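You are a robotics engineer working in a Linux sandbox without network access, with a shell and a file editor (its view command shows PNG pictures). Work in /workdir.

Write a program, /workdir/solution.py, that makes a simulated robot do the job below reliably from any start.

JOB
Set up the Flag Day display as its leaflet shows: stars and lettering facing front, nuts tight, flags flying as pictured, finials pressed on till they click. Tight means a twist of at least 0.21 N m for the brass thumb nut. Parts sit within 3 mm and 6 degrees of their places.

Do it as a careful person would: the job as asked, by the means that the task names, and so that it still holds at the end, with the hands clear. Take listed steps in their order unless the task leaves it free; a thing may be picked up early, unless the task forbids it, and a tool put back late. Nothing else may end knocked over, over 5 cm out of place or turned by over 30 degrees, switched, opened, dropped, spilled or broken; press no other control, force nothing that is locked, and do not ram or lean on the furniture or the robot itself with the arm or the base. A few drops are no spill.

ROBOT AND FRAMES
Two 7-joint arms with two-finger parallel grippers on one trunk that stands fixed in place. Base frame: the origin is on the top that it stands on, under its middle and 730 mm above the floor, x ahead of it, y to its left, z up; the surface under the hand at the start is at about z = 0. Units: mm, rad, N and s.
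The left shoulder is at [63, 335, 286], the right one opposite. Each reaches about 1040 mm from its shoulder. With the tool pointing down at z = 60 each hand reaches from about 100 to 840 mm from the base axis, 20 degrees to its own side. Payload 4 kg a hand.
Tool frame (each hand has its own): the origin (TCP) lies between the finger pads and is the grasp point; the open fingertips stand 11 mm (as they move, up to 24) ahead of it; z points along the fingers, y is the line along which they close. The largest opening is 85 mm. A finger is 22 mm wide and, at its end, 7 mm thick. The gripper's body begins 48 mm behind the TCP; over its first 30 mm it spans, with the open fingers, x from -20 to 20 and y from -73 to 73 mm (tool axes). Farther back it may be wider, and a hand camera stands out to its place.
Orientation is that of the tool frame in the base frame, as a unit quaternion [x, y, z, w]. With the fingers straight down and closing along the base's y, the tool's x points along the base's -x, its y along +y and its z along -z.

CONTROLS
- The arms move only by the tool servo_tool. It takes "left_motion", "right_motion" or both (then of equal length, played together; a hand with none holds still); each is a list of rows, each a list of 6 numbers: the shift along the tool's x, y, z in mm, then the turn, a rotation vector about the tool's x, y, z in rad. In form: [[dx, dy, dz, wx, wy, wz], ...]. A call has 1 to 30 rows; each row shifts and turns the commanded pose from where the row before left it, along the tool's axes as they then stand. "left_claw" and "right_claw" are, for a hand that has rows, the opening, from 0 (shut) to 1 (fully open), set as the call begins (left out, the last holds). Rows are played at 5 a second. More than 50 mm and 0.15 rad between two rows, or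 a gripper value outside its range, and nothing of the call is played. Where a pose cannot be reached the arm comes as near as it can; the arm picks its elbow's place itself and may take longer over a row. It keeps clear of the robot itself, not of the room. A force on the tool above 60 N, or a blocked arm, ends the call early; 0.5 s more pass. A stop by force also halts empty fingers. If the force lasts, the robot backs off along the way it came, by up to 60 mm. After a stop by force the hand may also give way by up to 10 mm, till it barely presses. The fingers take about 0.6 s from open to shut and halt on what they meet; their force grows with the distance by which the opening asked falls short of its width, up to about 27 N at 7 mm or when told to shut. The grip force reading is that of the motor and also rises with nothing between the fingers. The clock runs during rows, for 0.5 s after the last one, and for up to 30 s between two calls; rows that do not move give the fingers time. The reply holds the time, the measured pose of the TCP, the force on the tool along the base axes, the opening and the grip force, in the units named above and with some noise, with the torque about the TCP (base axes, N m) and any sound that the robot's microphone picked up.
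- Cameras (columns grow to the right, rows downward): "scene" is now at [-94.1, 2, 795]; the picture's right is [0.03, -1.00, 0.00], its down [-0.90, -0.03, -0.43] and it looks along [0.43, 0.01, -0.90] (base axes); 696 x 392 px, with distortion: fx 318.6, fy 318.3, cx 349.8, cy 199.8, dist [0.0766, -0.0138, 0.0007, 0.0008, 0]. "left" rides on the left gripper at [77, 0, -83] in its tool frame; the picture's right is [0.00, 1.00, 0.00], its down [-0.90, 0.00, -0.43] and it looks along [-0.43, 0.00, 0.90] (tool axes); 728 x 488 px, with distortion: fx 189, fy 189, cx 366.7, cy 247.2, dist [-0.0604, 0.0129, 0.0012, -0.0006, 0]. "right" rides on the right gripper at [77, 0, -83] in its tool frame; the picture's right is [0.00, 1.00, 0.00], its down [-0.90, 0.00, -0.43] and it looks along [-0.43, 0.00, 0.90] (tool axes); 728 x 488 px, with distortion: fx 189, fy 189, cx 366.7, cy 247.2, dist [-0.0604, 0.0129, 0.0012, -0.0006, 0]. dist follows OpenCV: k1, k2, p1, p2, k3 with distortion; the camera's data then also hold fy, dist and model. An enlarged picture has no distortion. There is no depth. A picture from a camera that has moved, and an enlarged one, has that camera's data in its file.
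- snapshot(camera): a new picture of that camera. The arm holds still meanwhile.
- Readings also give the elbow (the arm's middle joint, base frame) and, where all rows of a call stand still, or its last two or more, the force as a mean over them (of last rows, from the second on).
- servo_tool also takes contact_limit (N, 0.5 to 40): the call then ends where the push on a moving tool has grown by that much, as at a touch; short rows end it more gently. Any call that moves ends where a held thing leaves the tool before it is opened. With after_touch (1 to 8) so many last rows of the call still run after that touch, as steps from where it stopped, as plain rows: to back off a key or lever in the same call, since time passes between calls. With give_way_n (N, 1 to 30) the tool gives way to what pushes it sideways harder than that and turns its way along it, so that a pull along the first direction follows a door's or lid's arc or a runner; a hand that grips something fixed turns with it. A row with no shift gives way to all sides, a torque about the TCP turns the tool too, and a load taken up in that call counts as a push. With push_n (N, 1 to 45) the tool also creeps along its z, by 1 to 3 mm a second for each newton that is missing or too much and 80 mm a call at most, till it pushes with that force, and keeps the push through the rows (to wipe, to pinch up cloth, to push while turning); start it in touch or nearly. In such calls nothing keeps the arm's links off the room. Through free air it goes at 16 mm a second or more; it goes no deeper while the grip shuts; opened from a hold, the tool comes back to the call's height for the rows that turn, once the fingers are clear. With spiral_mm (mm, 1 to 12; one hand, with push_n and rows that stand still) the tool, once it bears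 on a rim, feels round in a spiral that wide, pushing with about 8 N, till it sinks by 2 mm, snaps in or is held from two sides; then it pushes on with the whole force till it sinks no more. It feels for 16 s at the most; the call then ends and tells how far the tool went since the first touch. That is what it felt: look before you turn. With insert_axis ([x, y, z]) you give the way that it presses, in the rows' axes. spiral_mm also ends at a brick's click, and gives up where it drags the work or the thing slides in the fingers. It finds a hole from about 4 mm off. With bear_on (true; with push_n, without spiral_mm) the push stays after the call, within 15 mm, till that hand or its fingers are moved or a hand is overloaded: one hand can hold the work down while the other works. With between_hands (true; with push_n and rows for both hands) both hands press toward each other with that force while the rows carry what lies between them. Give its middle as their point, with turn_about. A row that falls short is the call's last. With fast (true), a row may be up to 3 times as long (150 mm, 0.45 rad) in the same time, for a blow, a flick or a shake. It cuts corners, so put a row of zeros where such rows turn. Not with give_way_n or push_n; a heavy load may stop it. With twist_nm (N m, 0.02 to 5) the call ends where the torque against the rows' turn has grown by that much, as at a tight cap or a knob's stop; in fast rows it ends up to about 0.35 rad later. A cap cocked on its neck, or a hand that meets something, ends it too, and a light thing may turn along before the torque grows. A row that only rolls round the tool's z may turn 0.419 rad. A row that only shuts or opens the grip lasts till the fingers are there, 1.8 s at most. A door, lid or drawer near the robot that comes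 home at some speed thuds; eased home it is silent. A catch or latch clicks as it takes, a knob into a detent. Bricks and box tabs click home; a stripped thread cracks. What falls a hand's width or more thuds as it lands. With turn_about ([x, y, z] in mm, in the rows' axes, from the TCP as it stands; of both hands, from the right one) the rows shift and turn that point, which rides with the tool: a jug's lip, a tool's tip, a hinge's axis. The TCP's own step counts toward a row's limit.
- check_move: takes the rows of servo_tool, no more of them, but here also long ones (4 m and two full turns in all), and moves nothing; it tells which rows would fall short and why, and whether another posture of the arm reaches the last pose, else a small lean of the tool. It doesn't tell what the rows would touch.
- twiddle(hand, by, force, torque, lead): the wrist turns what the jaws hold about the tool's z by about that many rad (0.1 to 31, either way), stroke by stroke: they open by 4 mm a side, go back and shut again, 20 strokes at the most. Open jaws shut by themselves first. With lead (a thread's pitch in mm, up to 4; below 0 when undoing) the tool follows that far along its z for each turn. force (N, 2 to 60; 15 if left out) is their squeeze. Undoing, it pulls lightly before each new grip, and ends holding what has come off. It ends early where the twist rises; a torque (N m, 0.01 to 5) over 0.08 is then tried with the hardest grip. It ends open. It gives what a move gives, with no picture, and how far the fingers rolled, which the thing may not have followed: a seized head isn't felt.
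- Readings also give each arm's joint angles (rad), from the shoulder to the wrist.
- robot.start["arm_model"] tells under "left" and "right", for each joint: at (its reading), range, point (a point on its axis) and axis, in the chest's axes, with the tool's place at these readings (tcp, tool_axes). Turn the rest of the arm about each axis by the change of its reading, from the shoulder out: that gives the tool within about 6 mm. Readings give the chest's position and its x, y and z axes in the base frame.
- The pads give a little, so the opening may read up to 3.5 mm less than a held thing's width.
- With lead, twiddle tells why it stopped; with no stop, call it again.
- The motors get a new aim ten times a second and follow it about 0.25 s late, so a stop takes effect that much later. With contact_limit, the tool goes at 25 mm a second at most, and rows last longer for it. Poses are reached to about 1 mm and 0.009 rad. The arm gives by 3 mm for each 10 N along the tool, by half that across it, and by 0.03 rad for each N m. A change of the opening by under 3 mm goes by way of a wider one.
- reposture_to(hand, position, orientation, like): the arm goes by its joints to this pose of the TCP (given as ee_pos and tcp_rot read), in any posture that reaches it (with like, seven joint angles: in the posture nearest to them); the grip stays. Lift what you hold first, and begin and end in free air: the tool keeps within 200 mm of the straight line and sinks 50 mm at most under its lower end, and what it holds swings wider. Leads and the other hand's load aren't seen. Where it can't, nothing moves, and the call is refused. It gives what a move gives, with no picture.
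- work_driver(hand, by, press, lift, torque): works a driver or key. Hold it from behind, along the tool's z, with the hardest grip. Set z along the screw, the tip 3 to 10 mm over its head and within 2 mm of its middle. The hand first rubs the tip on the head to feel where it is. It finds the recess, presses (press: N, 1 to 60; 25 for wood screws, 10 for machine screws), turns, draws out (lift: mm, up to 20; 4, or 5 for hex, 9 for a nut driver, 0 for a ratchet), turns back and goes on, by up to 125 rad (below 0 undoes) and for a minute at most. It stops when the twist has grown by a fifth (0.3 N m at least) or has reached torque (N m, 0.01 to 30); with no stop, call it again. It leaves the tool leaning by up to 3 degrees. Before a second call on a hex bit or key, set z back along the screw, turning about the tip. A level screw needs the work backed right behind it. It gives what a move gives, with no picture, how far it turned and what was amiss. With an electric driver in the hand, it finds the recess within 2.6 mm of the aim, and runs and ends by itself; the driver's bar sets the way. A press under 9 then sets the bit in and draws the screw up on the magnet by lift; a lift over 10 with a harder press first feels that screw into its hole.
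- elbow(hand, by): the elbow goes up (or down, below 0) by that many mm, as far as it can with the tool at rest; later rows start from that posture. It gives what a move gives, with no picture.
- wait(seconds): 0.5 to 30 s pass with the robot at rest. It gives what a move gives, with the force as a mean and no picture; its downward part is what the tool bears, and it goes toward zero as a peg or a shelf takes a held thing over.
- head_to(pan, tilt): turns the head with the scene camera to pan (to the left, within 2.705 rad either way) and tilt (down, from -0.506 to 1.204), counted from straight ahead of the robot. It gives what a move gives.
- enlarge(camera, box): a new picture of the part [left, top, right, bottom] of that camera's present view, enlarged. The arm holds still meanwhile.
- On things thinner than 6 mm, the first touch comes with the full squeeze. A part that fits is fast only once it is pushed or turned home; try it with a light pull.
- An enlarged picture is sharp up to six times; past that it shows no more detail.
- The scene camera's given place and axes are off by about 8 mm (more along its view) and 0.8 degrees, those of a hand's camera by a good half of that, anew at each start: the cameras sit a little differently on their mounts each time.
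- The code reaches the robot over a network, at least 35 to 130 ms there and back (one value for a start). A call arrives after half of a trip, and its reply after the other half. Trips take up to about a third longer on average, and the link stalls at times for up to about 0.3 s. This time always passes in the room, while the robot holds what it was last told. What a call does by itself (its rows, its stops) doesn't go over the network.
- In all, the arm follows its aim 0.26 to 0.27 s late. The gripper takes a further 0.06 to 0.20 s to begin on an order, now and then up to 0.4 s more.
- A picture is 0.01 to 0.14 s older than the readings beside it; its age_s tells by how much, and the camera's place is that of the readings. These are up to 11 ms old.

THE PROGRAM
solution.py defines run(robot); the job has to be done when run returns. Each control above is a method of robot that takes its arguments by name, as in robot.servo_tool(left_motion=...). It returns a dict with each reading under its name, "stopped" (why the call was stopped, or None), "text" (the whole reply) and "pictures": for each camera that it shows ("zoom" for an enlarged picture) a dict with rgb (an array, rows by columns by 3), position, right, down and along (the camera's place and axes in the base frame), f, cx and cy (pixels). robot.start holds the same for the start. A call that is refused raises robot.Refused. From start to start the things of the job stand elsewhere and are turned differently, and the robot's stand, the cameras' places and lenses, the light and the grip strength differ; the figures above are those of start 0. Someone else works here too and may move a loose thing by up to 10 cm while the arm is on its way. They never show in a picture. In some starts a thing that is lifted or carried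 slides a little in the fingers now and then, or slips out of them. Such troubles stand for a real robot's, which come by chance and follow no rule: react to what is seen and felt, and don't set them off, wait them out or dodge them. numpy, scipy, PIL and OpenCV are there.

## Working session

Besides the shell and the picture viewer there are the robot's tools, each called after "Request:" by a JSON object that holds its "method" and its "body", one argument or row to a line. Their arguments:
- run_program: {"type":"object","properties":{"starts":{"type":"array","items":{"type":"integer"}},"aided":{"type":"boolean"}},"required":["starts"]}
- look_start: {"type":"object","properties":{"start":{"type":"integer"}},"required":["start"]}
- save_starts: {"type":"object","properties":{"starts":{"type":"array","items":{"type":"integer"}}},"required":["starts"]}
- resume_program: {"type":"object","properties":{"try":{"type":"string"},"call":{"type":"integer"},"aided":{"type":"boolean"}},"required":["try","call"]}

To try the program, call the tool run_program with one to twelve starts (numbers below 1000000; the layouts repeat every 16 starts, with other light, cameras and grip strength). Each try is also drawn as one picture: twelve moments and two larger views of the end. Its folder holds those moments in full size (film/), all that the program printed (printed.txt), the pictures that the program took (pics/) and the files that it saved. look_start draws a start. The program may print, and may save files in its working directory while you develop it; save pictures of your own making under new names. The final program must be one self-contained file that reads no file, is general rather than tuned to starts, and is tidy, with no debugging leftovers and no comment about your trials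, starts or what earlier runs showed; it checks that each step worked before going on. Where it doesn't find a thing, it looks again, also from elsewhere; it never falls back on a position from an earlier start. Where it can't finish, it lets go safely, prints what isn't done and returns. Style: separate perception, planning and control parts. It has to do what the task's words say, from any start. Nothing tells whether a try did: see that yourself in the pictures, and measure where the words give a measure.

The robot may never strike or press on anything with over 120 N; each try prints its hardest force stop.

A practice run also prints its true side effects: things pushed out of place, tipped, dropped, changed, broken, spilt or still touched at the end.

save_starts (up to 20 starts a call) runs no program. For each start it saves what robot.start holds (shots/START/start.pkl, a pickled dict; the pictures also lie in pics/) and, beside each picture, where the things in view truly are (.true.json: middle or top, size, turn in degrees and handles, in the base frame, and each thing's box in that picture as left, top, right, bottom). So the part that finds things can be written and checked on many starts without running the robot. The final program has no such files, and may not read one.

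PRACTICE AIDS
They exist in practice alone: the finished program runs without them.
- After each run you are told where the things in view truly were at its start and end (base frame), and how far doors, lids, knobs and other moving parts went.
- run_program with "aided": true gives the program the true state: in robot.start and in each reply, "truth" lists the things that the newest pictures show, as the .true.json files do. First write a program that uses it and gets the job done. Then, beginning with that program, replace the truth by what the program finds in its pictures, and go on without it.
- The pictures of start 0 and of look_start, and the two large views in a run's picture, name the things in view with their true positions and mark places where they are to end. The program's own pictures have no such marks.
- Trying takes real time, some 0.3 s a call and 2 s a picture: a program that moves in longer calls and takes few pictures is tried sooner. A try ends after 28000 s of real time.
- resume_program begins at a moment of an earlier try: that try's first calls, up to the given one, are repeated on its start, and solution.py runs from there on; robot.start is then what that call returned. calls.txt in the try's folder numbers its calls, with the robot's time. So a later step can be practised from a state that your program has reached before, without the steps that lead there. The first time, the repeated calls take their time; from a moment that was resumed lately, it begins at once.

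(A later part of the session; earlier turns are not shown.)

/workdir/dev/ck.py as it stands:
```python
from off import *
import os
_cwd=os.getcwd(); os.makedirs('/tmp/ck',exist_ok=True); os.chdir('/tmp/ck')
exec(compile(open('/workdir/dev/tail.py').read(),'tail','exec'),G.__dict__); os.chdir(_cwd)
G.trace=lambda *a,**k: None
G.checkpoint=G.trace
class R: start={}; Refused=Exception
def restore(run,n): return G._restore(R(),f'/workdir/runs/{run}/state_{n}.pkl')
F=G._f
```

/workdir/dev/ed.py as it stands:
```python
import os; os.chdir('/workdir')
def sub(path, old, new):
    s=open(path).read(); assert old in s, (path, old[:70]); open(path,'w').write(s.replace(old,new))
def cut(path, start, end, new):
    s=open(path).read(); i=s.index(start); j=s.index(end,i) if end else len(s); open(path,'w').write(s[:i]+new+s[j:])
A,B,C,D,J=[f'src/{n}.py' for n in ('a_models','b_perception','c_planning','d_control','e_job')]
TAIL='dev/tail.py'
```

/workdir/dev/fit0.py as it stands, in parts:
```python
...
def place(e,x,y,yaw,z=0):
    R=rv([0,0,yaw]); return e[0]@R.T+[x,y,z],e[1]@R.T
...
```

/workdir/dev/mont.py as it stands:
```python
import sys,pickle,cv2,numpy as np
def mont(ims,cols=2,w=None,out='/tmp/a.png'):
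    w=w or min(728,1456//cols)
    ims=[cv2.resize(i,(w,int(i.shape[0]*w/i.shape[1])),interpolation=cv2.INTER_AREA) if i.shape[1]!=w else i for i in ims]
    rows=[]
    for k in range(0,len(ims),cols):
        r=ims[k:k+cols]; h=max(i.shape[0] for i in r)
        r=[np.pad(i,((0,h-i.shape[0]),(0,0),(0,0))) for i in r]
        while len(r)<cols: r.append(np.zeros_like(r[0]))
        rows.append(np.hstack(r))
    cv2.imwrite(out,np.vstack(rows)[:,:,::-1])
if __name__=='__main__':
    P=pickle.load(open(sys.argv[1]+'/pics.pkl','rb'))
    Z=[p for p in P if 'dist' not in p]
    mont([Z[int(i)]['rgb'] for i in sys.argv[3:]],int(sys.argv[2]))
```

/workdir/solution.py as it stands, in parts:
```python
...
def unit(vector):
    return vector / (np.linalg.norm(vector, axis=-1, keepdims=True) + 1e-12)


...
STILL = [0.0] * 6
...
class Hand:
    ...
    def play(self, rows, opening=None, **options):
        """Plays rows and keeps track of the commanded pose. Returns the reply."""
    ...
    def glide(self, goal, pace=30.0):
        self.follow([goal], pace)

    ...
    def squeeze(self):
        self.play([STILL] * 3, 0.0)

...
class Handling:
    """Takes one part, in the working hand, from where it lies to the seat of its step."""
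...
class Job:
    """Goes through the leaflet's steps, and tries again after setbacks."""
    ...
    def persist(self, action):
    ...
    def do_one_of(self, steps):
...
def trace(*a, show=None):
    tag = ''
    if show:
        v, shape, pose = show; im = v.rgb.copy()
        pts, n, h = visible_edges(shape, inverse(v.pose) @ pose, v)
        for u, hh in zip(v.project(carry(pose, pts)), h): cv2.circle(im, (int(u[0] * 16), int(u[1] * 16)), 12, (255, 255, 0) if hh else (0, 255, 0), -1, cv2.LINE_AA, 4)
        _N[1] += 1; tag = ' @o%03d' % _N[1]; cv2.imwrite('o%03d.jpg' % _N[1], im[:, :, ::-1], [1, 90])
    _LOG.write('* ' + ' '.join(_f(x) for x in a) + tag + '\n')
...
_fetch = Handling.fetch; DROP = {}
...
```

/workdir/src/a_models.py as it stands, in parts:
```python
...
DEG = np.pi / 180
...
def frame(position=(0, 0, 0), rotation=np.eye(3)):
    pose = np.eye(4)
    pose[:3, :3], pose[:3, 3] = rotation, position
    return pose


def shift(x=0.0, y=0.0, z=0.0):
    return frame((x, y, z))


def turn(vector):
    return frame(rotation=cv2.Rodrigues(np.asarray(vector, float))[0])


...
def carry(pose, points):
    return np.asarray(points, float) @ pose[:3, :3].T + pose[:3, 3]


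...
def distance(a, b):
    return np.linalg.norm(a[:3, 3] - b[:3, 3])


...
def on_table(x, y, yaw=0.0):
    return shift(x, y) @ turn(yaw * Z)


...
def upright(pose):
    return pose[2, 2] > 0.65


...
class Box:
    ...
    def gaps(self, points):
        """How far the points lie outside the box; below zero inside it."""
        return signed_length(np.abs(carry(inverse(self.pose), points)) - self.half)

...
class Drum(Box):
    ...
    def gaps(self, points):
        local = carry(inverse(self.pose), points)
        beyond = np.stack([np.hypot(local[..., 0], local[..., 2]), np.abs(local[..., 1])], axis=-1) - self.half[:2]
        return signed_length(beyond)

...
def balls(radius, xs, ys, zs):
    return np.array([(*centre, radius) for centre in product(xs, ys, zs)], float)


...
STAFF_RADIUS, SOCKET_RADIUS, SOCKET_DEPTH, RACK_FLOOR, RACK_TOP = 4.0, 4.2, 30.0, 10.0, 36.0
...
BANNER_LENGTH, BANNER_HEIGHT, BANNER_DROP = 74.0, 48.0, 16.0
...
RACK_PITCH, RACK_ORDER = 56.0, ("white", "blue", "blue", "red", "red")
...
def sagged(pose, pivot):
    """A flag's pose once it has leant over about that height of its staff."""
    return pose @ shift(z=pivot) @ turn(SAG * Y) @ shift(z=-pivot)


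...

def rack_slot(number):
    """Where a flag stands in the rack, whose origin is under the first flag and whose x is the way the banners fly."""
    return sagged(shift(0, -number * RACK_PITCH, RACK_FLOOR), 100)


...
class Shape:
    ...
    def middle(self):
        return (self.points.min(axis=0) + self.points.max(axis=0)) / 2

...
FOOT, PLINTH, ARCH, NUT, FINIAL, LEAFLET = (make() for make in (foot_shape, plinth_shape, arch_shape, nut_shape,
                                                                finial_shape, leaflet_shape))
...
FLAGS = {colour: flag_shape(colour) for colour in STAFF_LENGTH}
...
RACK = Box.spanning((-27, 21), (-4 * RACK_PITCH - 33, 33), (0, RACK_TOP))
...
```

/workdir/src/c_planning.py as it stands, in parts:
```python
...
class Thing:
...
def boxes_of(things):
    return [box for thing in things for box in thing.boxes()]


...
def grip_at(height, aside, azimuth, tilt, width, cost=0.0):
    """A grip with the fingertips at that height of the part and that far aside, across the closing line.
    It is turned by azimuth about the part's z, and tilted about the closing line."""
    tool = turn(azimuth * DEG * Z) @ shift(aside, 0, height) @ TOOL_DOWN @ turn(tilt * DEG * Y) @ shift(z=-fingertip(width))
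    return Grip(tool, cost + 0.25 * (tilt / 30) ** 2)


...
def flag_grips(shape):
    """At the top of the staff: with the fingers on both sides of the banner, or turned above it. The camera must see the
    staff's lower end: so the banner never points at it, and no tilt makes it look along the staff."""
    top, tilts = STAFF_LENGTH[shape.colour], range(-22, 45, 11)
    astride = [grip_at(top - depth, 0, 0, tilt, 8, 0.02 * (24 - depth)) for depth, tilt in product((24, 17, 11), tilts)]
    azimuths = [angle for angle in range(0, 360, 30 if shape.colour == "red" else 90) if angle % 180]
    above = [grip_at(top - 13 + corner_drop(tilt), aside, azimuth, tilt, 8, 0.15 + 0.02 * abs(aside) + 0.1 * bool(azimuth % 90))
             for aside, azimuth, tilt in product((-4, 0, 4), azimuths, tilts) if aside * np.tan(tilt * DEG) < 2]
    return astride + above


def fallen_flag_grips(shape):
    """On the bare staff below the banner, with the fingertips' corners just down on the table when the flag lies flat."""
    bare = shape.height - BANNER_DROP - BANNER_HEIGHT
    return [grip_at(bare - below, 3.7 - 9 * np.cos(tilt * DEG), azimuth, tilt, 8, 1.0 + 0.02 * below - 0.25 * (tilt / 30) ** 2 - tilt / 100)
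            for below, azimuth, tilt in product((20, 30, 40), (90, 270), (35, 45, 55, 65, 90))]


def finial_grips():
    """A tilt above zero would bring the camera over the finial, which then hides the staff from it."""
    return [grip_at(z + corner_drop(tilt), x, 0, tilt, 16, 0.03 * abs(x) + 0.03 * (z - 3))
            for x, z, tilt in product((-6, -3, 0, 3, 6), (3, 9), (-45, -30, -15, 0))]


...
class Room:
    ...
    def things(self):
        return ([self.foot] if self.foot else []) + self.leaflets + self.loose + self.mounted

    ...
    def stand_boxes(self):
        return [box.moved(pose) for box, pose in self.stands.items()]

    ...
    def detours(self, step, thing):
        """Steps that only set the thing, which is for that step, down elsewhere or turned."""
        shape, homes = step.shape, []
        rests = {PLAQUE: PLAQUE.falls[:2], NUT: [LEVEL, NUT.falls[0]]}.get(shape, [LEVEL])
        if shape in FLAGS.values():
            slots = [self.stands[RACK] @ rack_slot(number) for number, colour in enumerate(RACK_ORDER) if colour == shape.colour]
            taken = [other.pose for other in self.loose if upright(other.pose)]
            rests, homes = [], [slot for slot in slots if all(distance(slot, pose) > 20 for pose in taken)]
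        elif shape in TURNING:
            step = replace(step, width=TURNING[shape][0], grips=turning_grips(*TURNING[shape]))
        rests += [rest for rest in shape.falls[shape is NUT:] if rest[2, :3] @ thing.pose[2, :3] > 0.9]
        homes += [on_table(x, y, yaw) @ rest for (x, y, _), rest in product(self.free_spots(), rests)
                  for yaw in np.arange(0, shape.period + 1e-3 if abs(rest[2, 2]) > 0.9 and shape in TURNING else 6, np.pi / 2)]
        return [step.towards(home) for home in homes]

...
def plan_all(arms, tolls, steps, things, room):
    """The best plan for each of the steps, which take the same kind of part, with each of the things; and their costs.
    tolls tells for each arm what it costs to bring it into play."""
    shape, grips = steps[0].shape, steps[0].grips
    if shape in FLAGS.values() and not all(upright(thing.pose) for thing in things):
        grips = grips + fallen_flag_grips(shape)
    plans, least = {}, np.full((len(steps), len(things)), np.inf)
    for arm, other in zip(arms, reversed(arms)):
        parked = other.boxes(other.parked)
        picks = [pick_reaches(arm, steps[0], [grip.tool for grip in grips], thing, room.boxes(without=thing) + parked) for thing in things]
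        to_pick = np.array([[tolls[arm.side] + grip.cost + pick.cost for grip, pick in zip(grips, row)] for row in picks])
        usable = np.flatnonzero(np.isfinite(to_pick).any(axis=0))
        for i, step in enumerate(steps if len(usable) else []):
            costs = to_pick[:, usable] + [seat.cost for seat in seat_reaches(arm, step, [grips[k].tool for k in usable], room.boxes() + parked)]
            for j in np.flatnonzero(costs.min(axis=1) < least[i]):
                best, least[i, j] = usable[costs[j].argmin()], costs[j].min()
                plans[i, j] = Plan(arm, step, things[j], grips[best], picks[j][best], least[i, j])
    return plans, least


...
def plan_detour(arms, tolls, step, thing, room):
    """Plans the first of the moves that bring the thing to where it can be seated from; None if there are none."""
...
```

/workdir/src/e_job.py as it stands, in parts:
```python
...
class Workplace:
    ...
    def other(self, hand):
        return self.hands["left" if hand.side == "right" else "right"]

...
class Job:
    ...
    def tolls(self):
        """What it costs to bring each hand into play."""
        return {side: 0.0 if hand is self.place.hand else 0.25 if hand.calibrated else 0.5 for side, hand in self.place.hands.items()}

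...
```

```bash
cd /workdir/dev; python3 - <<'E'
from ed import *
sub(C,'''    """At the top of the staff: with the fingers on both sides of the banner, or turned above it. The camera must see the
    staff's lower end: so the banner never points at it, and no tilt makes it look along the staff."""''',
'''    """At the top of the staff: with the fingers on both sides of the banner, or turned above it.
    The banner never points at the camera, since it would hide the staff."""''')
s=open(C).read(); i=s.index('def fallen_flag_grips'); j=s.index('def finial_grips')
s=s[:i]+'''def fallen_flag_grips(flag):
    """From above, on the bare staff below or above the banner, with the fingertips' corners just down to the staff's underside."""
    top, grips = flag.shape.height, []
    down = np.arctan2(-flag.pose[2, 1], -flag.pose[2, 0]) / DEG
    for tilt in (-35, -45, -55, -70, -89, 60, 75, 89):
        aside, cost = 3.7 - 9 * np.cos(tilt * DEG), 0.3 + abs(tilt + 55) / 200 - 0.25 * (tilt / 30) ** 2
        at_top = top - 13 + min(aside * abs(np.tan(tilt * DEG)), 10)
        for height, extra in ((top - BANNER_DROP - BANNER_HEIGHT - 22, 0.0), (top - BANNER_DROP - BANNER_HEIGHT - 38, 0.1), (at_top, 0.4)):
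            grips.append(grip_at(height, -np.sign(tilt) * aside, down + 180 * (tilt > 0), tilt, 8, cost + extra))
    return grips


'''+s[j:]
open(C,'w').write(s)
sub(C,'''    if shape in FLAGS.values() and not all(upright(thing.pose) for thing in things):
        grips = grips + fallen_flag_grips(shape)
''','''    if shape in FLAGS.values():
        fallen = {tuple(thing.pose[2, :2].round(2)): thing for thing in things if not upright(thing.pose)}
        grips = grips + [grip for flag in fallen.values() for grip in fallen_flag_grips(flag)]
''')
sub(C,'''            slots = [self.stands[RACK] @ rack_slot(number) for number, colour in enumerate(RACK_ORDER) if colour == shape.colour]
            taken = [other.pose for other in self.loose if upright(other.pose)]
            rests, homes = [], [slot for slot in slots if all(distance(slot, pose) > 20 for pose in taken)]
''','''            slots = [self.stands[RACK] @ rack_slot(*place) for place in product(range(len(RACK_ORDER)), np.arange(8) * 45 * DEG)]
            others = boxes_of(other for other in self.things() if other is not thing)
            rests, homes = [], [slot for slot in slots if min(box.gaps(carry(slot, shape.balls[:, :3])).min() for box in others) > 25]
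''')
sub(C,'''        rests += [rest for rest in shape.falls[shape is NUT:] if rest[2, :3] @ thing.pose[2, :3] > 0.9]''','''        rests += [rest for rest in shape.falls[shape is NUT:] if rest[2, :3] @ thing.pose[2, :3] > 0.8]''')
sub(A,'''def rack_slot(number):''','''def rack_slot(number, yaw=0.0):''')
sub(A,'''sagged(shift(0, -number * RACK_PITCH, RACK_FLOOR), 100)''','''sagged(shift(0, -number * RACK_PITCH, RACK_FLOOR) @ turn(yaw * Z), 100)''')
E
cat > t84.py <<'E'
from ck import *
run='050_start143'; job=restore(run,535); P=job.place; room=P.room; shape=FLAGS['red']
steps=[s for s in job.stages[6] if s.thing is None]
pose=frame((370.43,-341.95,0.95),Rotation.from_euler('xyz',(69.18,23.16,-112.38),degrees=True).as_matrix())
rng=np.random.default_rng(0)
poses=[pose]
while len(poses)<16:
    p=on_table(rng.uniform(180,520),rng.uniform(-400,-100),rng.uniform(0,6.28))@shape.falls[rng.integers(2)]
    if min(b.gaps(carry(p,shape.balls[:,:3])).min() for b in room.stand_boxes()+boxes_of(room.things())+room.columns)>5: poses.append(p)
for p in poses:
    th=Thing(shape,p,50); t=time.time()
    plans,c=plan_all(job.arms,job.tolls(),steps,[th],room)
    d=None
    if not np.isfinite(c).any(): d=plan_detour(job.arms,job.tolls(),steps[0],th,room)
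    print(th.middle().round(),F(p[:3,2]),c.ravel().round(1),[F(q.grip.tool) for q in plans.values()],d and (F(d.step.seat),d.arm.side,F(d.grip.tool),F(d.cost)),round(time.time()-t,1))
E
cat off.py | head -20; timeout 550 python3 t84.py 2>&1 | tail -40
```

```text
import sys,pickle,glob,time,types
G=types.ModuleType('G'); sys.modules['G']=G
exec(compile(''.join(open(f).read() for f in sorted(glob.glob('/workdir/src/[a-e]_*.py'))),'src','exec'),G.__dict__)
from G import *
from mont import mont
np.set_printoptions(precision=2,suppress=True,linewidth=200)
def overlay(v,items):
    im=v.rgb.copy()
    for shape,pose in items:
        pts,n,h=visible_edges(shape,inverse(v.pose)@pose,v)
        for u,hh in zip(v.project(carry(pose,pts)),h): cv2.circle(im,(int(u[0]*16),int(u[1]*16)),12,(255,255,0) if hh else (0,255,0),-1,cv2.LINE_AA,4)
    return im
def show(T): return '(%.2f %.2f %.2f yaw %.2f tilt %.2f)'%(*T[:3,3],heading(T)/DEG,np.arccos(min(1,abs(T[2,2])))/DEG)
G.trace=lambda *a,**k: None
G.checkpoint=G.trace
def load(run,n):
    d=pickle.load(open(f'/workdir/runs/{run}/v{n}.pkl','rb'))
    v=View(dict(rgb=cv2.imdecode(d['png'],1),f=d['f'],cx=d['centre'][0],cy=d['centre'][1]),d['pose']); v.wood,v.tool,v.opening,v.in_hand=d['wood'],d['tool'],d['opening'],d['in_hand']
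    v.screens=[getattr(G,k)(p,h) for k,p,h in d['screens']]; return v
import json
[ 302. -325.   25.] [-0.92, 0.23, 0.33] [inf inf] [] ('<428.82 -217.09 10.06 | 0.00 2.00 -24.50>', 'left', '<-9.26 20.24 72.33 | -180.00 70.00 114.59>', '0.54') 33.9
[ 472. -114.    4.] [-0.62, 0.79, 0.0] [inf 1.4] ['<-0.00 21.41 61.97 | -180.00 55.00 90.00>'] None 0.2
[ 161. -147.    4.] [-0.21, 0.98, 0.0] [1.6 inf] ['<-0.00 -22.15 54.30 | 180.00 -75.00 90.00>'] None 0.2
[ 415. -332.    4.] [-0.76, -0.65, 0.0] [inf 3.1] ['<-0.00 20.81 147.43 | -180.00 89.00 90.00>'] None 0.2
[ 234. -183.    4.] [-0.8, 0.6, 0.0] [inf 1.7] ['<-0.00 21.41 77.97 | -180.00 55.00 90.00>'] None 0.2
[ 485. -303.    4.] [0.62, -0.79, 0.0] [inf 2.8] ['<-0.00 20.81 147.43 | -180.00 89.00 90.00>'] None 0.2
[ 538. -120.    4.] [-0.25, -0.97, 0.0] [1.8 inf] ['<-0.00 -20.81 147.43 | 180.00 89.00 -90.00>'] None 0.2
[ 496. -380.    4.] [-0.76, -0.65, 0.0] [inf inf] [] ('<175.00 230.00 4.00 | 90.00 0.00 90.00>', 'right', '<-0.00 20.81 64.43 | -180.00 89.00 90.00>', '1.10') 31.9
[ 486. -352.    4.] [0.17, 0.98, 0.0] [inf inf] [] ('<328.54 -254.59 10.06 | 0.00 2.00 -114.50>', 'left', '<-0.00 -21.41 77.97 | 180.00 55.00 -90.00>', '0.47') 31.2
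[ 502. -156.    4.] [0.13, 0.99, 0.0] [inf  1.] ['<-0.00 21.41 61.97 | -180.00 55.00 90.00>'] None 0.2
[ 455. -143.    4.] [0.99, 0.1, 0.0] [inf 2.5] ['<-0.00 21.41 61.97 | -180.00 55.00 90.00>'] None 0.2
[ 424. -375.    4.] [-1.0, -0.05, 0.0] [inf 3.2] ['<-0.00 20.81 147.43 | -180.00 89.00 90.00>'] None 0.2
[ 485. -363.    4.] [0.84, 0.54, 0.0] [inf inf] [] ('<382.72 -239.60 10.06 | 0.00 2.00 155.50>', 'right', '<-0.00 -22.26 72.33 | 180.00 70.00 -90.00>', '1.34') 31.7
[ 468. -346.    4.] [-0.7, 0.71, 0.0] [1.9 inf] ['<-0.00 -20.81 147.43 | 180.00 89.00 -90.00>'] None 0.3
[ 450. -258.    4.] [-0.88, -0.48, 0.0] [inf 3.2] ['<-0.00 20.81 147.43 | -180.00 89.00 90.00>'] None 0.2
[ 316. -360.    4.] [-0.82, 0.58, 0.0] [inf inf] [] ('<325.65 -260.94 10.06 | 0.00 2.00 65.50>', 'left', '<-0.00 22.26 56.33 | -180.00 70.00 90.00>', '2.65') 31.9
```

```bash
cd /workdir/dev; cat > x7.py <<'E'
FD = {}
def _fetch_drop_flag(self, plan):
    _fetch(self, plan)
    if self.step.name in FD and upright(plan.thing.pose):
        up, dx, dy, tip = FD.pop(self.step.name); h = self.hand; trace('TEST DROP', up, dx, dy, tip)
        h.glide(shift(z=up) @ h.aim); away = unit(self.room.stands[RACK][:3, 0] * -1)
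        h.glide(frame(dx * away + dy * self.room.stands[RACK][:3, 1]) @ h.aim @ turn(tip * Y)); h.play([STILL] * 2, self.step.width + 10); h.squeeze()
Handling.fetch = _fetch_drop_flag
def _run(robot):
    job = Job(robot); job.persist(job.place.survey); job.foot.thing = job.place.room.foot
    rng = np.random.default_rng(int(abs(job.foot.thing.pose[1, 3]) // 5) + int(job.foot.thing.pose[0, 3] // 5))
    def one(steps, drop=True):
        for s in steps[:1]:
            if drop: FD[s.name] = (rng.uniform(0, 30), rng.uniform(20, 70), rng.uniform(-20, 20), rng.uniform(-0.15, 0.15))
        try:
            while todo := [s for s in steps if s.thing is None]: job.persist(lambda: job.do_one_of(todo))
            return True
        except (Setback, DeadEnd) as e: trace('STOPPED', e); print('FAILED', steps[0].name, e)
    S = job.stages
    if not (one(S[0], False) and one(S[1], False)): return
    one(S[4]); one(S[5]); one(S[6])
E
cat build.sh; ./build.sh; cat x7.py >> ../solution.py
```

```text
#!/bin/bash
# build.sh [state.pkl [experiment.py]]
cd /workdir; cat src/[a-e]_*.py dev/tail.py > solution.py
[ -n "$1" ] && echo "RESUME = '/workdir/runs/$1'" >> solution.py
[ -n "$2" ] && cat dev/$2 >> solution.py
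python3 -m py_compile solution.py && echo built
built
```

Request:
{"method": "run_program", "body": {
  "starts": [101,102,103,104],
  "aided": true
}}

```text
start 101: the program ran to its end; ended at 1666 s after 545 calls; force stops 0; side effects: none; picture: runs/054_start101/film.png
truly, at the start (base frame, mm): cast iron foot middle [354.0, -58.0, 27.0], turned -99.0 degrees; red plinth middle [314.0, 149.0, 6.0], turned -2.0 degrees; starred arch middle [371.0, 261.0, 32.0], turned -19.0 degrees; red-staffed tin flag middle [261.0, -322.0, 84.0], turned -92.0 degrees; blue-staffed tin flag middle [373.0, -326.0, 91.0], turned -92.0 degrees; white-staffed tin flag middle [485.0, -329.0, 99.0], turned -92.0 degrees; blue-staffed tin flag middle [429.0, -327.0, 91.0], turned -92.0 degrees; red-staffed tin flag middle [317.0, -324.0, 84.0], turned -92.0 degrees; flag day plaque middle [482.0, -24.0, 26.0], turned -71.0 degrees; gilt finial middle [160.0, -27.0, 17.0], turned -171.0 degrees; gilt finial middle [195.0, 27.0, 17.0], turned 168.0 degrees; gilt finial middle [207.0, -30.0, 17.0], turned -178.0 degrees; gilt finial middle [192.0, -90.0, 17.0], turned -164.0 degrees; gilt finial middle [326.0, -221.0, 17.0], turned 180.0 degrees; brass thumb nut middle [475.0, 108.0, 7.0], turned -176.0 degrees; brass thumb nut middle [468.0, -156.0, 7.0], turned 35.0 degrees
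truly, at the end (base frame, mm): cast iron foot middle [354.0, -58.0, 27.0], turned -99.0 degrees; red plinth middle [366.0, -59.0, 24.0], turned 80.0 degrees; starred arch middle [365.0, -60.0, 62.0], turned -99.0 degrees; red-staffed tin flag middle [369.0, 43.0, 81.0], turned 74.0 degrees; blue-staffed tin flag middle [344.0, -391.0, 20.0], turned -55.0 degrees; white-staffed tin flag middle [384.0, -103.0, 152.0], turned -86.0 degrees; blue-staffed tin flag middle [380.0, 18.0, 122.0], turned 77.0 degrees; red-staffed tin flag middle [358.0, -355.0, 23.0], turned 2.0 degrees; flag day plaque middle [482.0, -24.0, 26.0], turned -71.0 degrees; gilt finial middle [160.0, -27.0, 17.0], turned -171.0 degrees; gilt finial middle [195.0, 27.0, 17.0], turned 168.0 degrees; gilt finial middle [207.0, -30.0, 17.0], turned -178.0 degrees; gilt finial middle [192.0, -90.0, 17.0], turned -164.0 degrees; gilt finial middle [310.0, -213.0, 8.0], turned -120.0 degrees; brass thumb nut middle [475.0, 108.0, 7.0], turned -176.0 degrees; brass thumb nut middle [468.0, -156.0, 7.0], turned 35.0 degrees
FAILED right blue flag the part for the right blue flag cannot be got at
FAILED right red flag the part for the right red flag cannot be made ready

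start 102: the program ran to its end; ended at 1217 s after 399 calls; force stops 0; side effects: fan flag1 is still touched; picture: runs/054_start102/film.png
truly, at the start (base frame, mm): cast iron foot middle [244.0, 21.0, 27.0], turned -87.0 degrees; red plinth middle [278.0, 251.0, 6.0], turned 9.0 degrees; starred arch middle [323.0, 366.0, 32.0], turned -176.0 degrees; red-staffed tin flag middle [146.0, -273.0, 84.0], turned -77.0 degrees; blue-staffed tin flag middle [255.0, -247.0, 91.0], turned -77.0 degrees; white-staffed tin flag middle [365.0, -222.0, 99.0], turned -77.0 degrees; blue-staffed tin flag middle [310.0, -234.0, 91.0], turned -77.0 degrees; red-staffed tin flag middle [201.0, -260.0, 84.0], turned -77.0 degrees; flag day plaque middle [410.0, 62.0, 26.0], turned -95.0 degrees; gilt finial middle [115.0, 218.0, 17.0], turned -176.0 degrees; gilt finial middle [71.0, 38.0, 17.0], turned 95.0 degrees; gilt finial middle [145.0, 53.0, 17.0], turned -178.0 degrees; gilt finial middle [143.0, 7.0, 17.0], turned 89.0 degrees; gilt finial middle [150.0, -74.0, 17.0], turned -179.0 degrees; brass thumb nut middle [377.0, 156.0, 7.0], turned 169.0 degrees; brass thumb nut middle [351.0, 40.0, 7.0], turned -176.0 degrees
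truly, at the end (base frame, mm): cast iron foot middle [244.0, 21.0, 27.0], turned -87.0 degrees; red plinth middle [256.0, 21.0, 24.0], turned 93.0 degrees; starred arch middle [256.0, 21.0, 62.0], turned -87.0 degrees; red-staffed tin flag middle [146.0, -274.0, 107.0], turned -75.0 degrees; blue-staffed tin flag middle [261.0, -58.0, 122.0], turned -86.0 degrees; white-staffed tin flag middle [370.0, -189.0, 3.0], turned -145.0 degrees; blue-staffed tin flag middle [251.0, 100.0, 122.0], turned 95.0 degrees; red-staffed tin flag middle [162.0, -321.0, 22.0], turned -38.0 degrees; flag day plaque middle [410.0, 62.0, 26.0], turned -95.0 degrees; gilt finial middle [115.0, 218.0, 17.0], turned -176.0 degrees; gilt finial middle [71.0, 38.0, 17.0], turned 95.0 degrees; gilt finial middle [145.0, 53.0, 17.0], turned -178.0 degrees; gilt finial middle [143.0, 7.0, 17.0], turned 89.0 degrees; gilt finial middle [150.0, -74.0, 17.0], turned -179.0 degrees; brass thumb nut middle [377.0, 156.0, 7.0], turned 169.0 degrees; brass thumb nut middle [351.0, 40.0, 7.0], turned -176.0 degrees
FAILED white flag the part for the white flag cannot be got at
FAILED right red flag the left arm fell short of its goal

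start 103: the program ran to its end; ended at 1601 s after 511 calls; force stops 0; side effects: none; picture: runs/054_start103/film.png
truly, at the start (base frame, mm): cast iron foot middle [343.0, -369.0, 27.0], turned -100.0 degrees; red plinth middle [327.0, -101.0, 6.0], turned -2.0 degrees; starred arch middle [186.0, 33.0, 32.0], turned 12.0 degrees; red-staffed tin flag middle [215.0, -668.0, 84.0], turned -82.0 degrees; blue-staffed tin flag middle [325.0, -652.0, 91.0], turned -82.0 degrees; white-staffed tin flag middle [436.0, -636.0, 99.0], turned -82.0 degrees; blue-staffed tin flag middle [381.0, -644.0, 91.0], turned -82.0 degrees; red-staffed tin flag middle [270.0, -660.0, 84.0], turned -82.0 degrees; flag day plaque middle [473.0, -314.0, 26.0], turned -94.0 degrees; gilt finial middle [287.0, -208.0, 17.0], turned -154.0 degrees; gilt finial middle [350.0, -166.0, 17.0], turned -172.0 degrees; gilt finial middle [238.0, -348.0, 17.0], turned -162.0 degrees; gilt finial middle [197.0, -385.0, 17.0], turned -9.0 degrees; gilt finial middle [243.0, -482.0, 17.0], turned 168.0 degrees; brass thumb nut middle [480.0, -196.0, 7.0], turned -58.0 degrees; brass thumb nut middle [458.0, -469.0, 7.0], turned -178.0 degrees
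truly, at the end (base frame, mm): cast iron foot middle [343.0, -369.0, 27.0], turned -100.0 degrees; red plinth middle [355.0, -370.0, 24.0], turned 80.0 degrees; starred arch middle [355.0, -372.0, 62.0], turned -100.0 degrees; red-staffed tin flag middle [175.0, -670.0, 3.0], turned -8.0 degrees; blue-staffed tin flag middle [342.0, -450.0, 122.0], turned -99.0 degrees; white-staffed tin flag middle [413.0, -656.0, 36.0], turned -32.0 degrees; blue-staffed tin flag middle [394.0, -696.0, 22.0], turned -3.0 degrees; red-staffed tin flag middle [361.0, -268.0, 81.0], turned 74.0 degrees; flag day plaque middle [473.0, -314.0, 26.0], turned -94.0 degrees; gilt finial middle [287.0, -208.0, 17.0], turned -154.0 degrees; gilt finial middle [350.0, -166.0, 17.0], turned -172.0 degrees; gilt finial middle [238.0, -348.0, 17.0], turned -162.0 degrees; gilt finial middle [197.0, -385.0, 17.0], turned -9.0 degrees; gilt finial middle [243.0, -482.0, 17.0], turned 168.0 degrees; brass thumb nut middle [480.0, -196.0, 7.0], turned -58.0 degrees; brass thumb nut middle [458.0, -469.0, 7.0], turned -178.0 degrees
FAILED white flag the part for the white flag cannot be got at
FAILED right blue flag the part for the left blue flag cannot be made ready
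FAILED right red flag the part for the right red flag cannot be made ready

start 104: the program ran to its end; ended at 1967 s after 635 calls; force stops 0; side effects: none; picture: runs/054_start104/film.png
truly, at the start (base frame, mm): cast iron foot middle [338.0, -44.0, 27.0], turned -92.0 degrees; red plinth middle [247.0, 170.0, 6.0], turned 178.0 degrees; starred arch middle [563.0, 229.0, 32.0], turned -151.0 degrees; red-staffed tin flag middle [197.0, -326.0, 84.0], turned -74.0 degrees; blue-staffed tin flag middle [304.0, -296.0, 91.0], turned -74.0 degrees; white-staffed tin flag middle [412.0, -265.0, 99.0], turned -74.0 degrees; blue-staffed tin flag middle [358.0, -280.0, 91.0], turned -74.0 degrees; red-staffed tin flag middle [251.0, -311.0, 84.0], turned -74.0 degrees; flag day plaque middle [463.0, -27.0, 26.0], turned -66.0 degrees; gilt finial middle [181.0, -6.0, 17.0], turned 161.0 degrees; gilt finial middle [203.0, 37.0, 17.0], turned -173.0 degrees; gilt finial middle [246.0, 35.0, 17.0], turned 164.0 degrees; gilt finial middle [204.0, -76.0, 17.0], turned 12.0 degrees; gilt finial middle [250.0, -157.0, 17.0], turned 155.0 degrees; brass thumb nut middle [449.0, 109.0, 7.0], turned -173.0 degrees; brass thumb nut middle [489.0, -136.0, 7.0], turned 165.0 degrees
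truly, at the end (base frame, mm): cast iron foot middle [338.0, -44.0, 27.0], turned -92.0 degrees; red plinth middle [349.0, -45.0, 24.0], turned -92.0 degrees; starred arch middle [350.0, -45.0, 62.0], turned -92.0 degrees; red-staffed tin flag middle [251.0, -436.0, 3.0], turned 98.0 degrees; blue-staffed tin flag middle [357.0, 34.0, 122.0], turned 82.0 degrees; white-staffed tin flag middle [371.0, -85.0, 153.0], turned -82.0 degrees; blue-staffed tin flag middle [455.0, -230.0, 21.0], turned 174.0 degrees; red-staffed tin flag middle [339.0, 58.0, 81.0], turned 88.0 degrees; flag day plaque middle [463.0, -27.0, 26.0], turned -66.0 degrees; gilt finial middle [181.0, -6.0, 17.0], turned 161.0 degrees; gilt finial middle [203.0, 37.0, 17.0], turned -173.0 degrees; gilt finial middle [246.0, 35.0, 17.0], turned 164.0 degrees; gilt finial middle [204.0, -76.0, 17.0], turned 12.0 degrees; gilt finial middle [250.0, -157.0, 17.0], turned 155.0 degrees; brass thumb nut middle [449.0, 109.0, 7.0], turned -173.0 degrees; brass thumb nut middle [489.0, -136.0, 7.0], turned 165.0 degrees
FAILED right blue flag there is no room to set the right blue flag down
FAILED right red flag the part for the right red flag cannot be got at
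```

```bash
cd /workdir/dev; cat ev.sh; for s in 101 102; do echo == $s; grep -nE "^\* (TEST|SETBACK|setback|plan|seen .*flag|examined .*flag|banner|STOPPED|not put|pick .*flag|flag |MISP)|REFUSED|Trace" ../runs/054_start$s/log.txt | cut -c1-200 | sed -n '3,60p'; done
```

```text
#!/bin/bash
# ev.sh RUN FROM TO [pattern] : events between two call numbers
awk -v a=$2 -v b=$3 '/^[0-9]+ /{n=$1} n>=a && n<=b && (/^\* |truth|heard|REFUSED/) {print n, $0}' /workdir/runs/$1/log.txt | grep -E "${4:-.}" | grep -v "^[0-9]* \* examined @" | sed -E 's/ sd \[[^]]*\]//; s/ +/ /g; s/ mr \[[^]]*\]//; s/([0-9]{2}\.[0-9])[0-9]/\1/g' | cut -c1-${W:-170}
== 101
157:* plan white flag right 0.07 <-0.00 0.00 180.35 | 180.00 0.00 180.00> <380.58 -62.56 63.80 | 0.00 0.00 -97.48>
163:* pick white flag <484.06 -286.62 10.06 | 0.00 2.00 -91.00> fit[sup 1.00/1.00 n 114 v [-0.01 -0.06  0.  ] mr [6.7 0.2 0. ] sd [0.05 0.03 0.  ]] @o009
167:* TEST DROP 13.02 30.58 16.48 0.03
174:* setback while seating: the white flag slipped out of the fingers
175:* SETBACK the white flag slipped out of the fingers
188:* seen white flag <508.09 -197.30 4.00 | -90.00 -0.05 -151.37>
195:* banner 0.99
196:* examined white flag <509.38 -193.08 4.14 | -89.91 -2.56 -151.61> fit[sup 0.97/0.97 n 296 v [-3.34 -0.93 -2.39] mr [19.1 13.   0. ] sd [0.03 0.08 0.17]] @o010
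198:* plan white flag right 0.66 <0.99 -22.24 102.33 | 180.00 70.00 -87.44> <380.58 -62.56 63.80 | 0.00 0.00 -97.48>
202:* pick white flag <509.38 -193.08 4.14 | -89.91 -2.56 -151.61> fit[sup 0.96/0.94 n 165 v [0.19 0.1  0.  ] mr [0.  0.  0.3] sd [0.12 0.2  0.  ]] @o012
228:* flag fit[sup 0.97/0.95 n 153 v [ 0.78 -0.17  0.  ] mr [-15.5   3.8   0. ] sd [0.12 0.37 0.  ]] <0.73 -0.41 0.00 | -0.83 0.37 10.50> 0.95 @o016
231:* plan right blue flag right 0.16 <-4.65 0.00 164.91 | 180.00 11.00 180.00> <363.69 -72.65 61.32 | 0.81 21.99 -97.32>
235:* pick right blue flag <372.08 -284.67 10.06 | 0.00 2.00 -91.00> fit[sup 0.93/0.90 n 123 v [-0.19 -0.21  0.  ] mr [ 6.7 -1.2  0. ] sd [0.06 0.03 0.  ]] @o017
239:* TEST DROP 13.34 45.15 -1.39 -0.12
247:* setback while seating: the right blue flag slipped out of the fingers
248:* SETBACK the right blue flag slipped out of the fingers
262:* seen blue flag <338.79 -257.13 4.00 | -90.00 -0.05 149.56>
270:* banner 0.36
271:* examined blue flag <329.68 -251.48 83.51 | 116.14 -1.30 -29.65> fit[sup 0.00/0.17 n 0 v [ 3.4  -1.58 -4.1 ] mr [-14.7  17.8   0. ] sd [0.17 0.11 0.37]] @o018
275:* seen blue flag <246.72 -400.89 4.00 | -90.00 0.04 -41.69>
282:* banner 0.38
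283:* examined blue flag <328.13 -250.39 86.69 | 116.13 0.94 -29.03> fit[sup 0.00/0.00 n 0 v [-4.3  -0.73  2.17] mr [ 4.4 -0.2  0. ] sd [0.17 0.11 0.23]] @o020
285:* plan left blue flag right 0.21 <-0.00 0.00 165.35 | 180.00 0.00 180.00> <367.88 -47.53 61.32 | -0.81 21.99 78.37>
290:* pick left blue flag <428.07 -285.65 10.06 | 0.00 2.00 -91.00> fit[sup 0.95/0.90 n 104 v [ 0.06 -0.07  0.  ] mr [6.8 1.4 0. ] sd [0.05 0.03 0.  ]] @o022
316:* flag fit[sup 0.92/0.87 n 131 v [-0.81  0.15  0.  ] mr [ 4.5 -3.5  0. ] sd [0.09 0.39 0.  ]] <-0.76 0.22 0.00 | 0.26 -0.19 -1.50> 0.97 @o026
327:* seen blue flag <363.31 -293.73 4.00 | -90.00 -0.04 132.51>
334:* banner 0.99
335:* examined blue flag <347.76 -265.87 64.84 | 112.05 2.43 -34.46> fit[sup 0.92/0.88 n 208 v [ 1.23 -0.01 -0.26] mr [-22.7 -19.    0. ] sd [0.06 0.09 0.18]] @o027
337:* SETBACK the part for the right blue flag cannot be got at
348:* seen blue flag <382.44 -277.58 4.00 | -90.00 -0.04 132.16>
355:* banner 0.99
356:* examined blue flag <347.56 -265.78 64.41 | 112.02 3.22 -34.21> fit[sup 0.93/0.91 n 191 v [-1.08 -1.33 -2.21] mr [-24.4  -3.4   0. ] sd [0.07 0.1  0.22]] @o029
358:* SETBACK the part for the right blue flag cannot be got at
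373:* seen blue flag <462.98 -243.94 4.00 | -90.00 0.06 -4.36>
382:* banner 0.14
383:* examined blue flag <480.15 -91.11 -87.43 | 175.96 54.14 94.12> fit[sup 0.00/0.00 n 0 v [-0.49  1.92 -3.13] mr [-13.5   0.3   0. ] sd [2. 2. 3.]] @o031
388:* seen blue flag <376.12 -272.23 4.00 | -90.00 -0.04 134.57>
395:* banner 0.94
396:* examined blue flag <348.61 -265.79 64.19 | 111.86 4.73 -33.81> fit[sup 0.92/0.90 n 173 v [1.12 0.71 2.02] mr [  0.3 -19.8   0. ] sd [0.09 0.07 0.24]] @o033
398:* SETBACK the part for the right blue flag cannot be got at
409:* seen blue flag <384.23 -288.98 4.00 | -90.00 -0.04 128.43>
417:* banner 0.99
418:* examined blue flag <347.63 -266.28 64.49 | 112.16 2.36 -34.59> fit[sup 0.94/0.40 n 192 v [-1.22 -1.01 -1.98] mr [-16.1  -0.    0. ] sd [0.06 0.1  0.26]] @o035
420:* SETBACK the part for the right blue flag cannot be got at
432:* seen blue flag <461.83 -242.90 4.00 | -90.00 0.06 -4.90>
441:* banner 0.13
442:* examined blue flag <499.01 -222.64 -183.67 | 53.87 -8.26 -164.98> fit[sup 0.00/0.00 n 0 v [-1.17  0.26 -3.4 ] mr [-10.6  -9.3   0. ] sd [2. 2. 3.]] @o037
447:* seen blue flag <257.64 -392.47 4.00 | -90.00 0.04 -44.88>
453:* banner 0.94
454:* examined blue flag <348.99 -264.58 65.20 | 111.94 4.55 -33.66> fit[sup 0.84/0.00 n 163 v [-1.1   0.13 -0.22] mr [  4.  -28.4   0. ] sd [0.09 0.07 0.14]] @o039
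456:* SETBACK the part for the right blue flag cannot be got at
467:* seen blue flag <443.41 -232.26 4.00 | -90.00 0.06 -4.55>
476:* banner 0.25
477:* examined blue flag <450.29 5.55 18.84 | 95.55 60.98 -8.07> fit[sup 0.00/0.00 n 0 v [-5.35  0.4   3.46] mr [24.7 16.7  0. ] sd [0.33 0.41 1.79]] @o041
483:* seen blue flag <381.64 -276.64 4.00 | -90.00 -0.04 132.36>
491:* banner 0.99
492:* examined blue flag <347.73 -266.08 64.46 | 112.07 2.73 -34.42> fit[sup 0.94/0.91 n 194 v [-0.93 -0.65 -1.93] mr [-19.1  -4.7   0. ] sd [0.07 0.1  0.21]] @o043
494:* SETBACK the part for the right blue flag cannot be got at
== 102
153:* plan white flag left 0.22 <0.00 0.00 191.35 | 180.00 0.00 90.00> <270.59 21.86 63.80 | 0.00 0.00 -85.01>
158:* pick white flag <355.24 -182.14 10.06 | 0.00 2.00 -77.50> fit[sup 1.00/1.00 n 102 v [0.03 0.   0.  ] mr [-1.9 -1.4  0. ] sd [0.03 0.05 0.  ]] @o009
162:* TEST DROP 18.47 48.71 0.78 -0.15
169:* setback while seating: the white flag slipped out of the fingers
170:* SETBACK the white flag slipped out of the fingers
183:* seen white flag <347.32 -97.35 4.00 | -90.00 -0.05 -144.89>
191:* banner 0.88
192:* examined white flag <348.56 -94.33 4.33 | -90.04 1.45 -144.69> fit[sup 0.84/0.49 n 203 v [0.7  4.28 3.57] mr [-6.  -1.7  0. ] sd [0.08 0.09 0.21]] @o010
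194:* SETBACK the part for the white flag cannot be got at
205:* seen white flag <463.27 -30.62 4.00 | -90.00 0.06 -4.39>
211:* banner 0.16
212:* examined white flag <448.82 26.83 -63.81 | -84.59 -65.85 -9.18> fit[sup 0.00/0.31 n 0 v [ 0.96 -1.68  1.2 ] mr [ 9.9 -0.5  0. ] sd [0.15 0.29 1.23]] @o012
217:* seen white flag <451.20 -243.85 4.00 | -90.00 0.05 35.09>
225:* banner 0.88
226:* examined white flag <349.37 -93.22 5.79 | -89.87 1.45 -144.52> fit[sup 0.69/0.20 n 170 v [-0.64  1.2  -2.94] mr [-17.7  14.1   0. ] sd [0.11 0.13 0.24]] @o014
228:* SETBACK the part for the white flag cannot be got at
239:* seen white flag <445.74 -237.57 4.00 | -90.00 0.05 35.08>
247:* banner 0.84
248:* examined white flag <346.86 -92.31 4.63 | -90.02 -0.55 -144.67> fit[sup 0.81/0.44 n 198 v [ 0.28  3.21 -1.17] mr [11.1  3.9  0. ] sd [0.08 0.09 0.32]] @o016
250:* SETBACK the part for the white flag cannot be got at
261:* seen white flag <451.38 -244.48 4.00 | -90.00 0.05 34.95>
269:* banner 0.88
270:* examined white flag <348.77 -94.55 4.28 | -90.01 1.45 -144.70> fit[sup 0.83/0.53 n 202 v [-1.3   3.34 -3.53] mr [-0.6 12.6  0. ] sd [0.08 0.09 0.25]] @o018
272:* SETBACK the part for the white flag cannot be got at
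283:* seen white flag <447.46 -227.48 4.00 | -90.00 0.05 37.33>
291:* banner 0.86
292:* examined white flag <348.60 -94.38 4.26 | -89.98 0.97 -144.65> fit[sup 0.83/0.58 n 199 v [ 1.17  2.2  -3.57] mr [26.3 19.8  0. ] sd [0.08 0.09 0.23]] @o020
294:* SETBACK the part for the white flag cannot be got at
305:* seen white flag <347.24 -98.09 4.00 | -90.00 -0.05 -144.50>
313:* banner 0.88
314:* examined white flag <348.50 -94.47 4.32 | -90.01 0.95 -144.67> fit[sup 0.85/0.50 n 204 v [0.43 4.16 3.77] mr [-4.3 -0.6  0. ] sd [0.08 0.09 0.21]] @o022
316:* SETBACK the part for the white flag cannot be got at
327:* seen white flag <348.00 -97.42 4.00 | -90.00 -0.05 -145.09>
335:* banner 0.88
336:* examined white flag <348.69 -94.41 4.33 | -90.04 0.95 -144.67> fit[sup 0.84/0.47 n 203 v [0.08 4.01 3.78] mr [-3.4 -4.2  0. ] sd [0.08 0.1  0.22]] @o024
338:* SETBACK the part for the white flag cannot be got at
349:* seen white flag <432.88 -204.36 4.00 | -90.00 0.05 38.21>
356:* banner 0.83
357:* examined white flag <348.29 -93.90 4.54 | -89.92 1.46 -144.57> fit[sup 0.83/0.57 n 184 v [ 0.23  2.99 -2.94] mr [6.9 6.3 0. ] sd [0.09 0.1  0.21]] @o026
359:* SETBACK the part for the white flag cannot be got at
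369:* seen white flag <460.81 -29.00 4.00 | -90.00 0.06 -5.99>
375:* banner 0.17
376:* examined white flag <461.20 196.34 -55.71 | -100.32 -63.73 -173.73> fit[sup 0.00/0.56 n 0 v [1.99 0.45 2.1 ] mr [-2.2  8.2  0. ] sd [0.16 0.28 0.43]] @o028
381:* seen white flag <453.63 -233.96 4.00 | -90.00 0.05 37.26>
389:* banner 0.87
390:* examined white flag <348.58 -94.16 4.08 | -90.03 1.45 -144.70> fit[sup 0.82/0.54 n 199 v [-0.57  4.07 -3.  ] mr [-3. -3.  0.] sd [0.08 0.09 0.23]] @o030
392:* SETBACK the part for the white flag cannot be got at
393:* STOPPED the part for the white flag cannot be got at
395:* plan right blue flag left 0.24 <0.00 0.00 176.35 | 180.00 0.00 90.00> <256.28 8.36 61.32 | 0.81 21.99 -84.85>
400:* pick right blue flag <245.90 -206.38 10.06 | 0.00 2.00 -77.50> fit[sup 0.90/0.78 n 85 v [-0.08 -0.09  0.  ] mr [-3.  -6.1  0. ] sd [0.04 0.05 0.  ]] @o032
404:* TEST DROP 16.51 68.42 -4.08 -0.15
411:* setback while seating: the right blue flag slipped out of the fingers
412:* SETBACK the right blue flag slipped out of the fingers
425:* seen blue flag <435.14 -291.31 4.00 | -90.00 0.02 70.43>
431:* banner 0.99
432:* examined blue flag <289.18 -218.16 44.19 | -104.22 1.87 -117.24> fit[sup 0.94/0.67 n 215 v [ 0.67 -2.1  -0.35] mr [41.1  3.7  0. ] sd [0.06 0.08 0.28]] @o033
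434:* plan left blue flag left 0.23 <-4.65 0.00 164.91 | 180.00 11.00 180.00> <254.95 33.80 61.32 | -0.81 21.99 90.84>
440:* pick left blue flag <300.57 -194.26 10.06 | 0.00 2.00 -77.50> fit[sup 0.90/0.83 n 120 v [-0.13  0.11  0.  ] mr [-0.3 -4.4  0. ] sd [0.06 0.03 0.  ]] @o035
```

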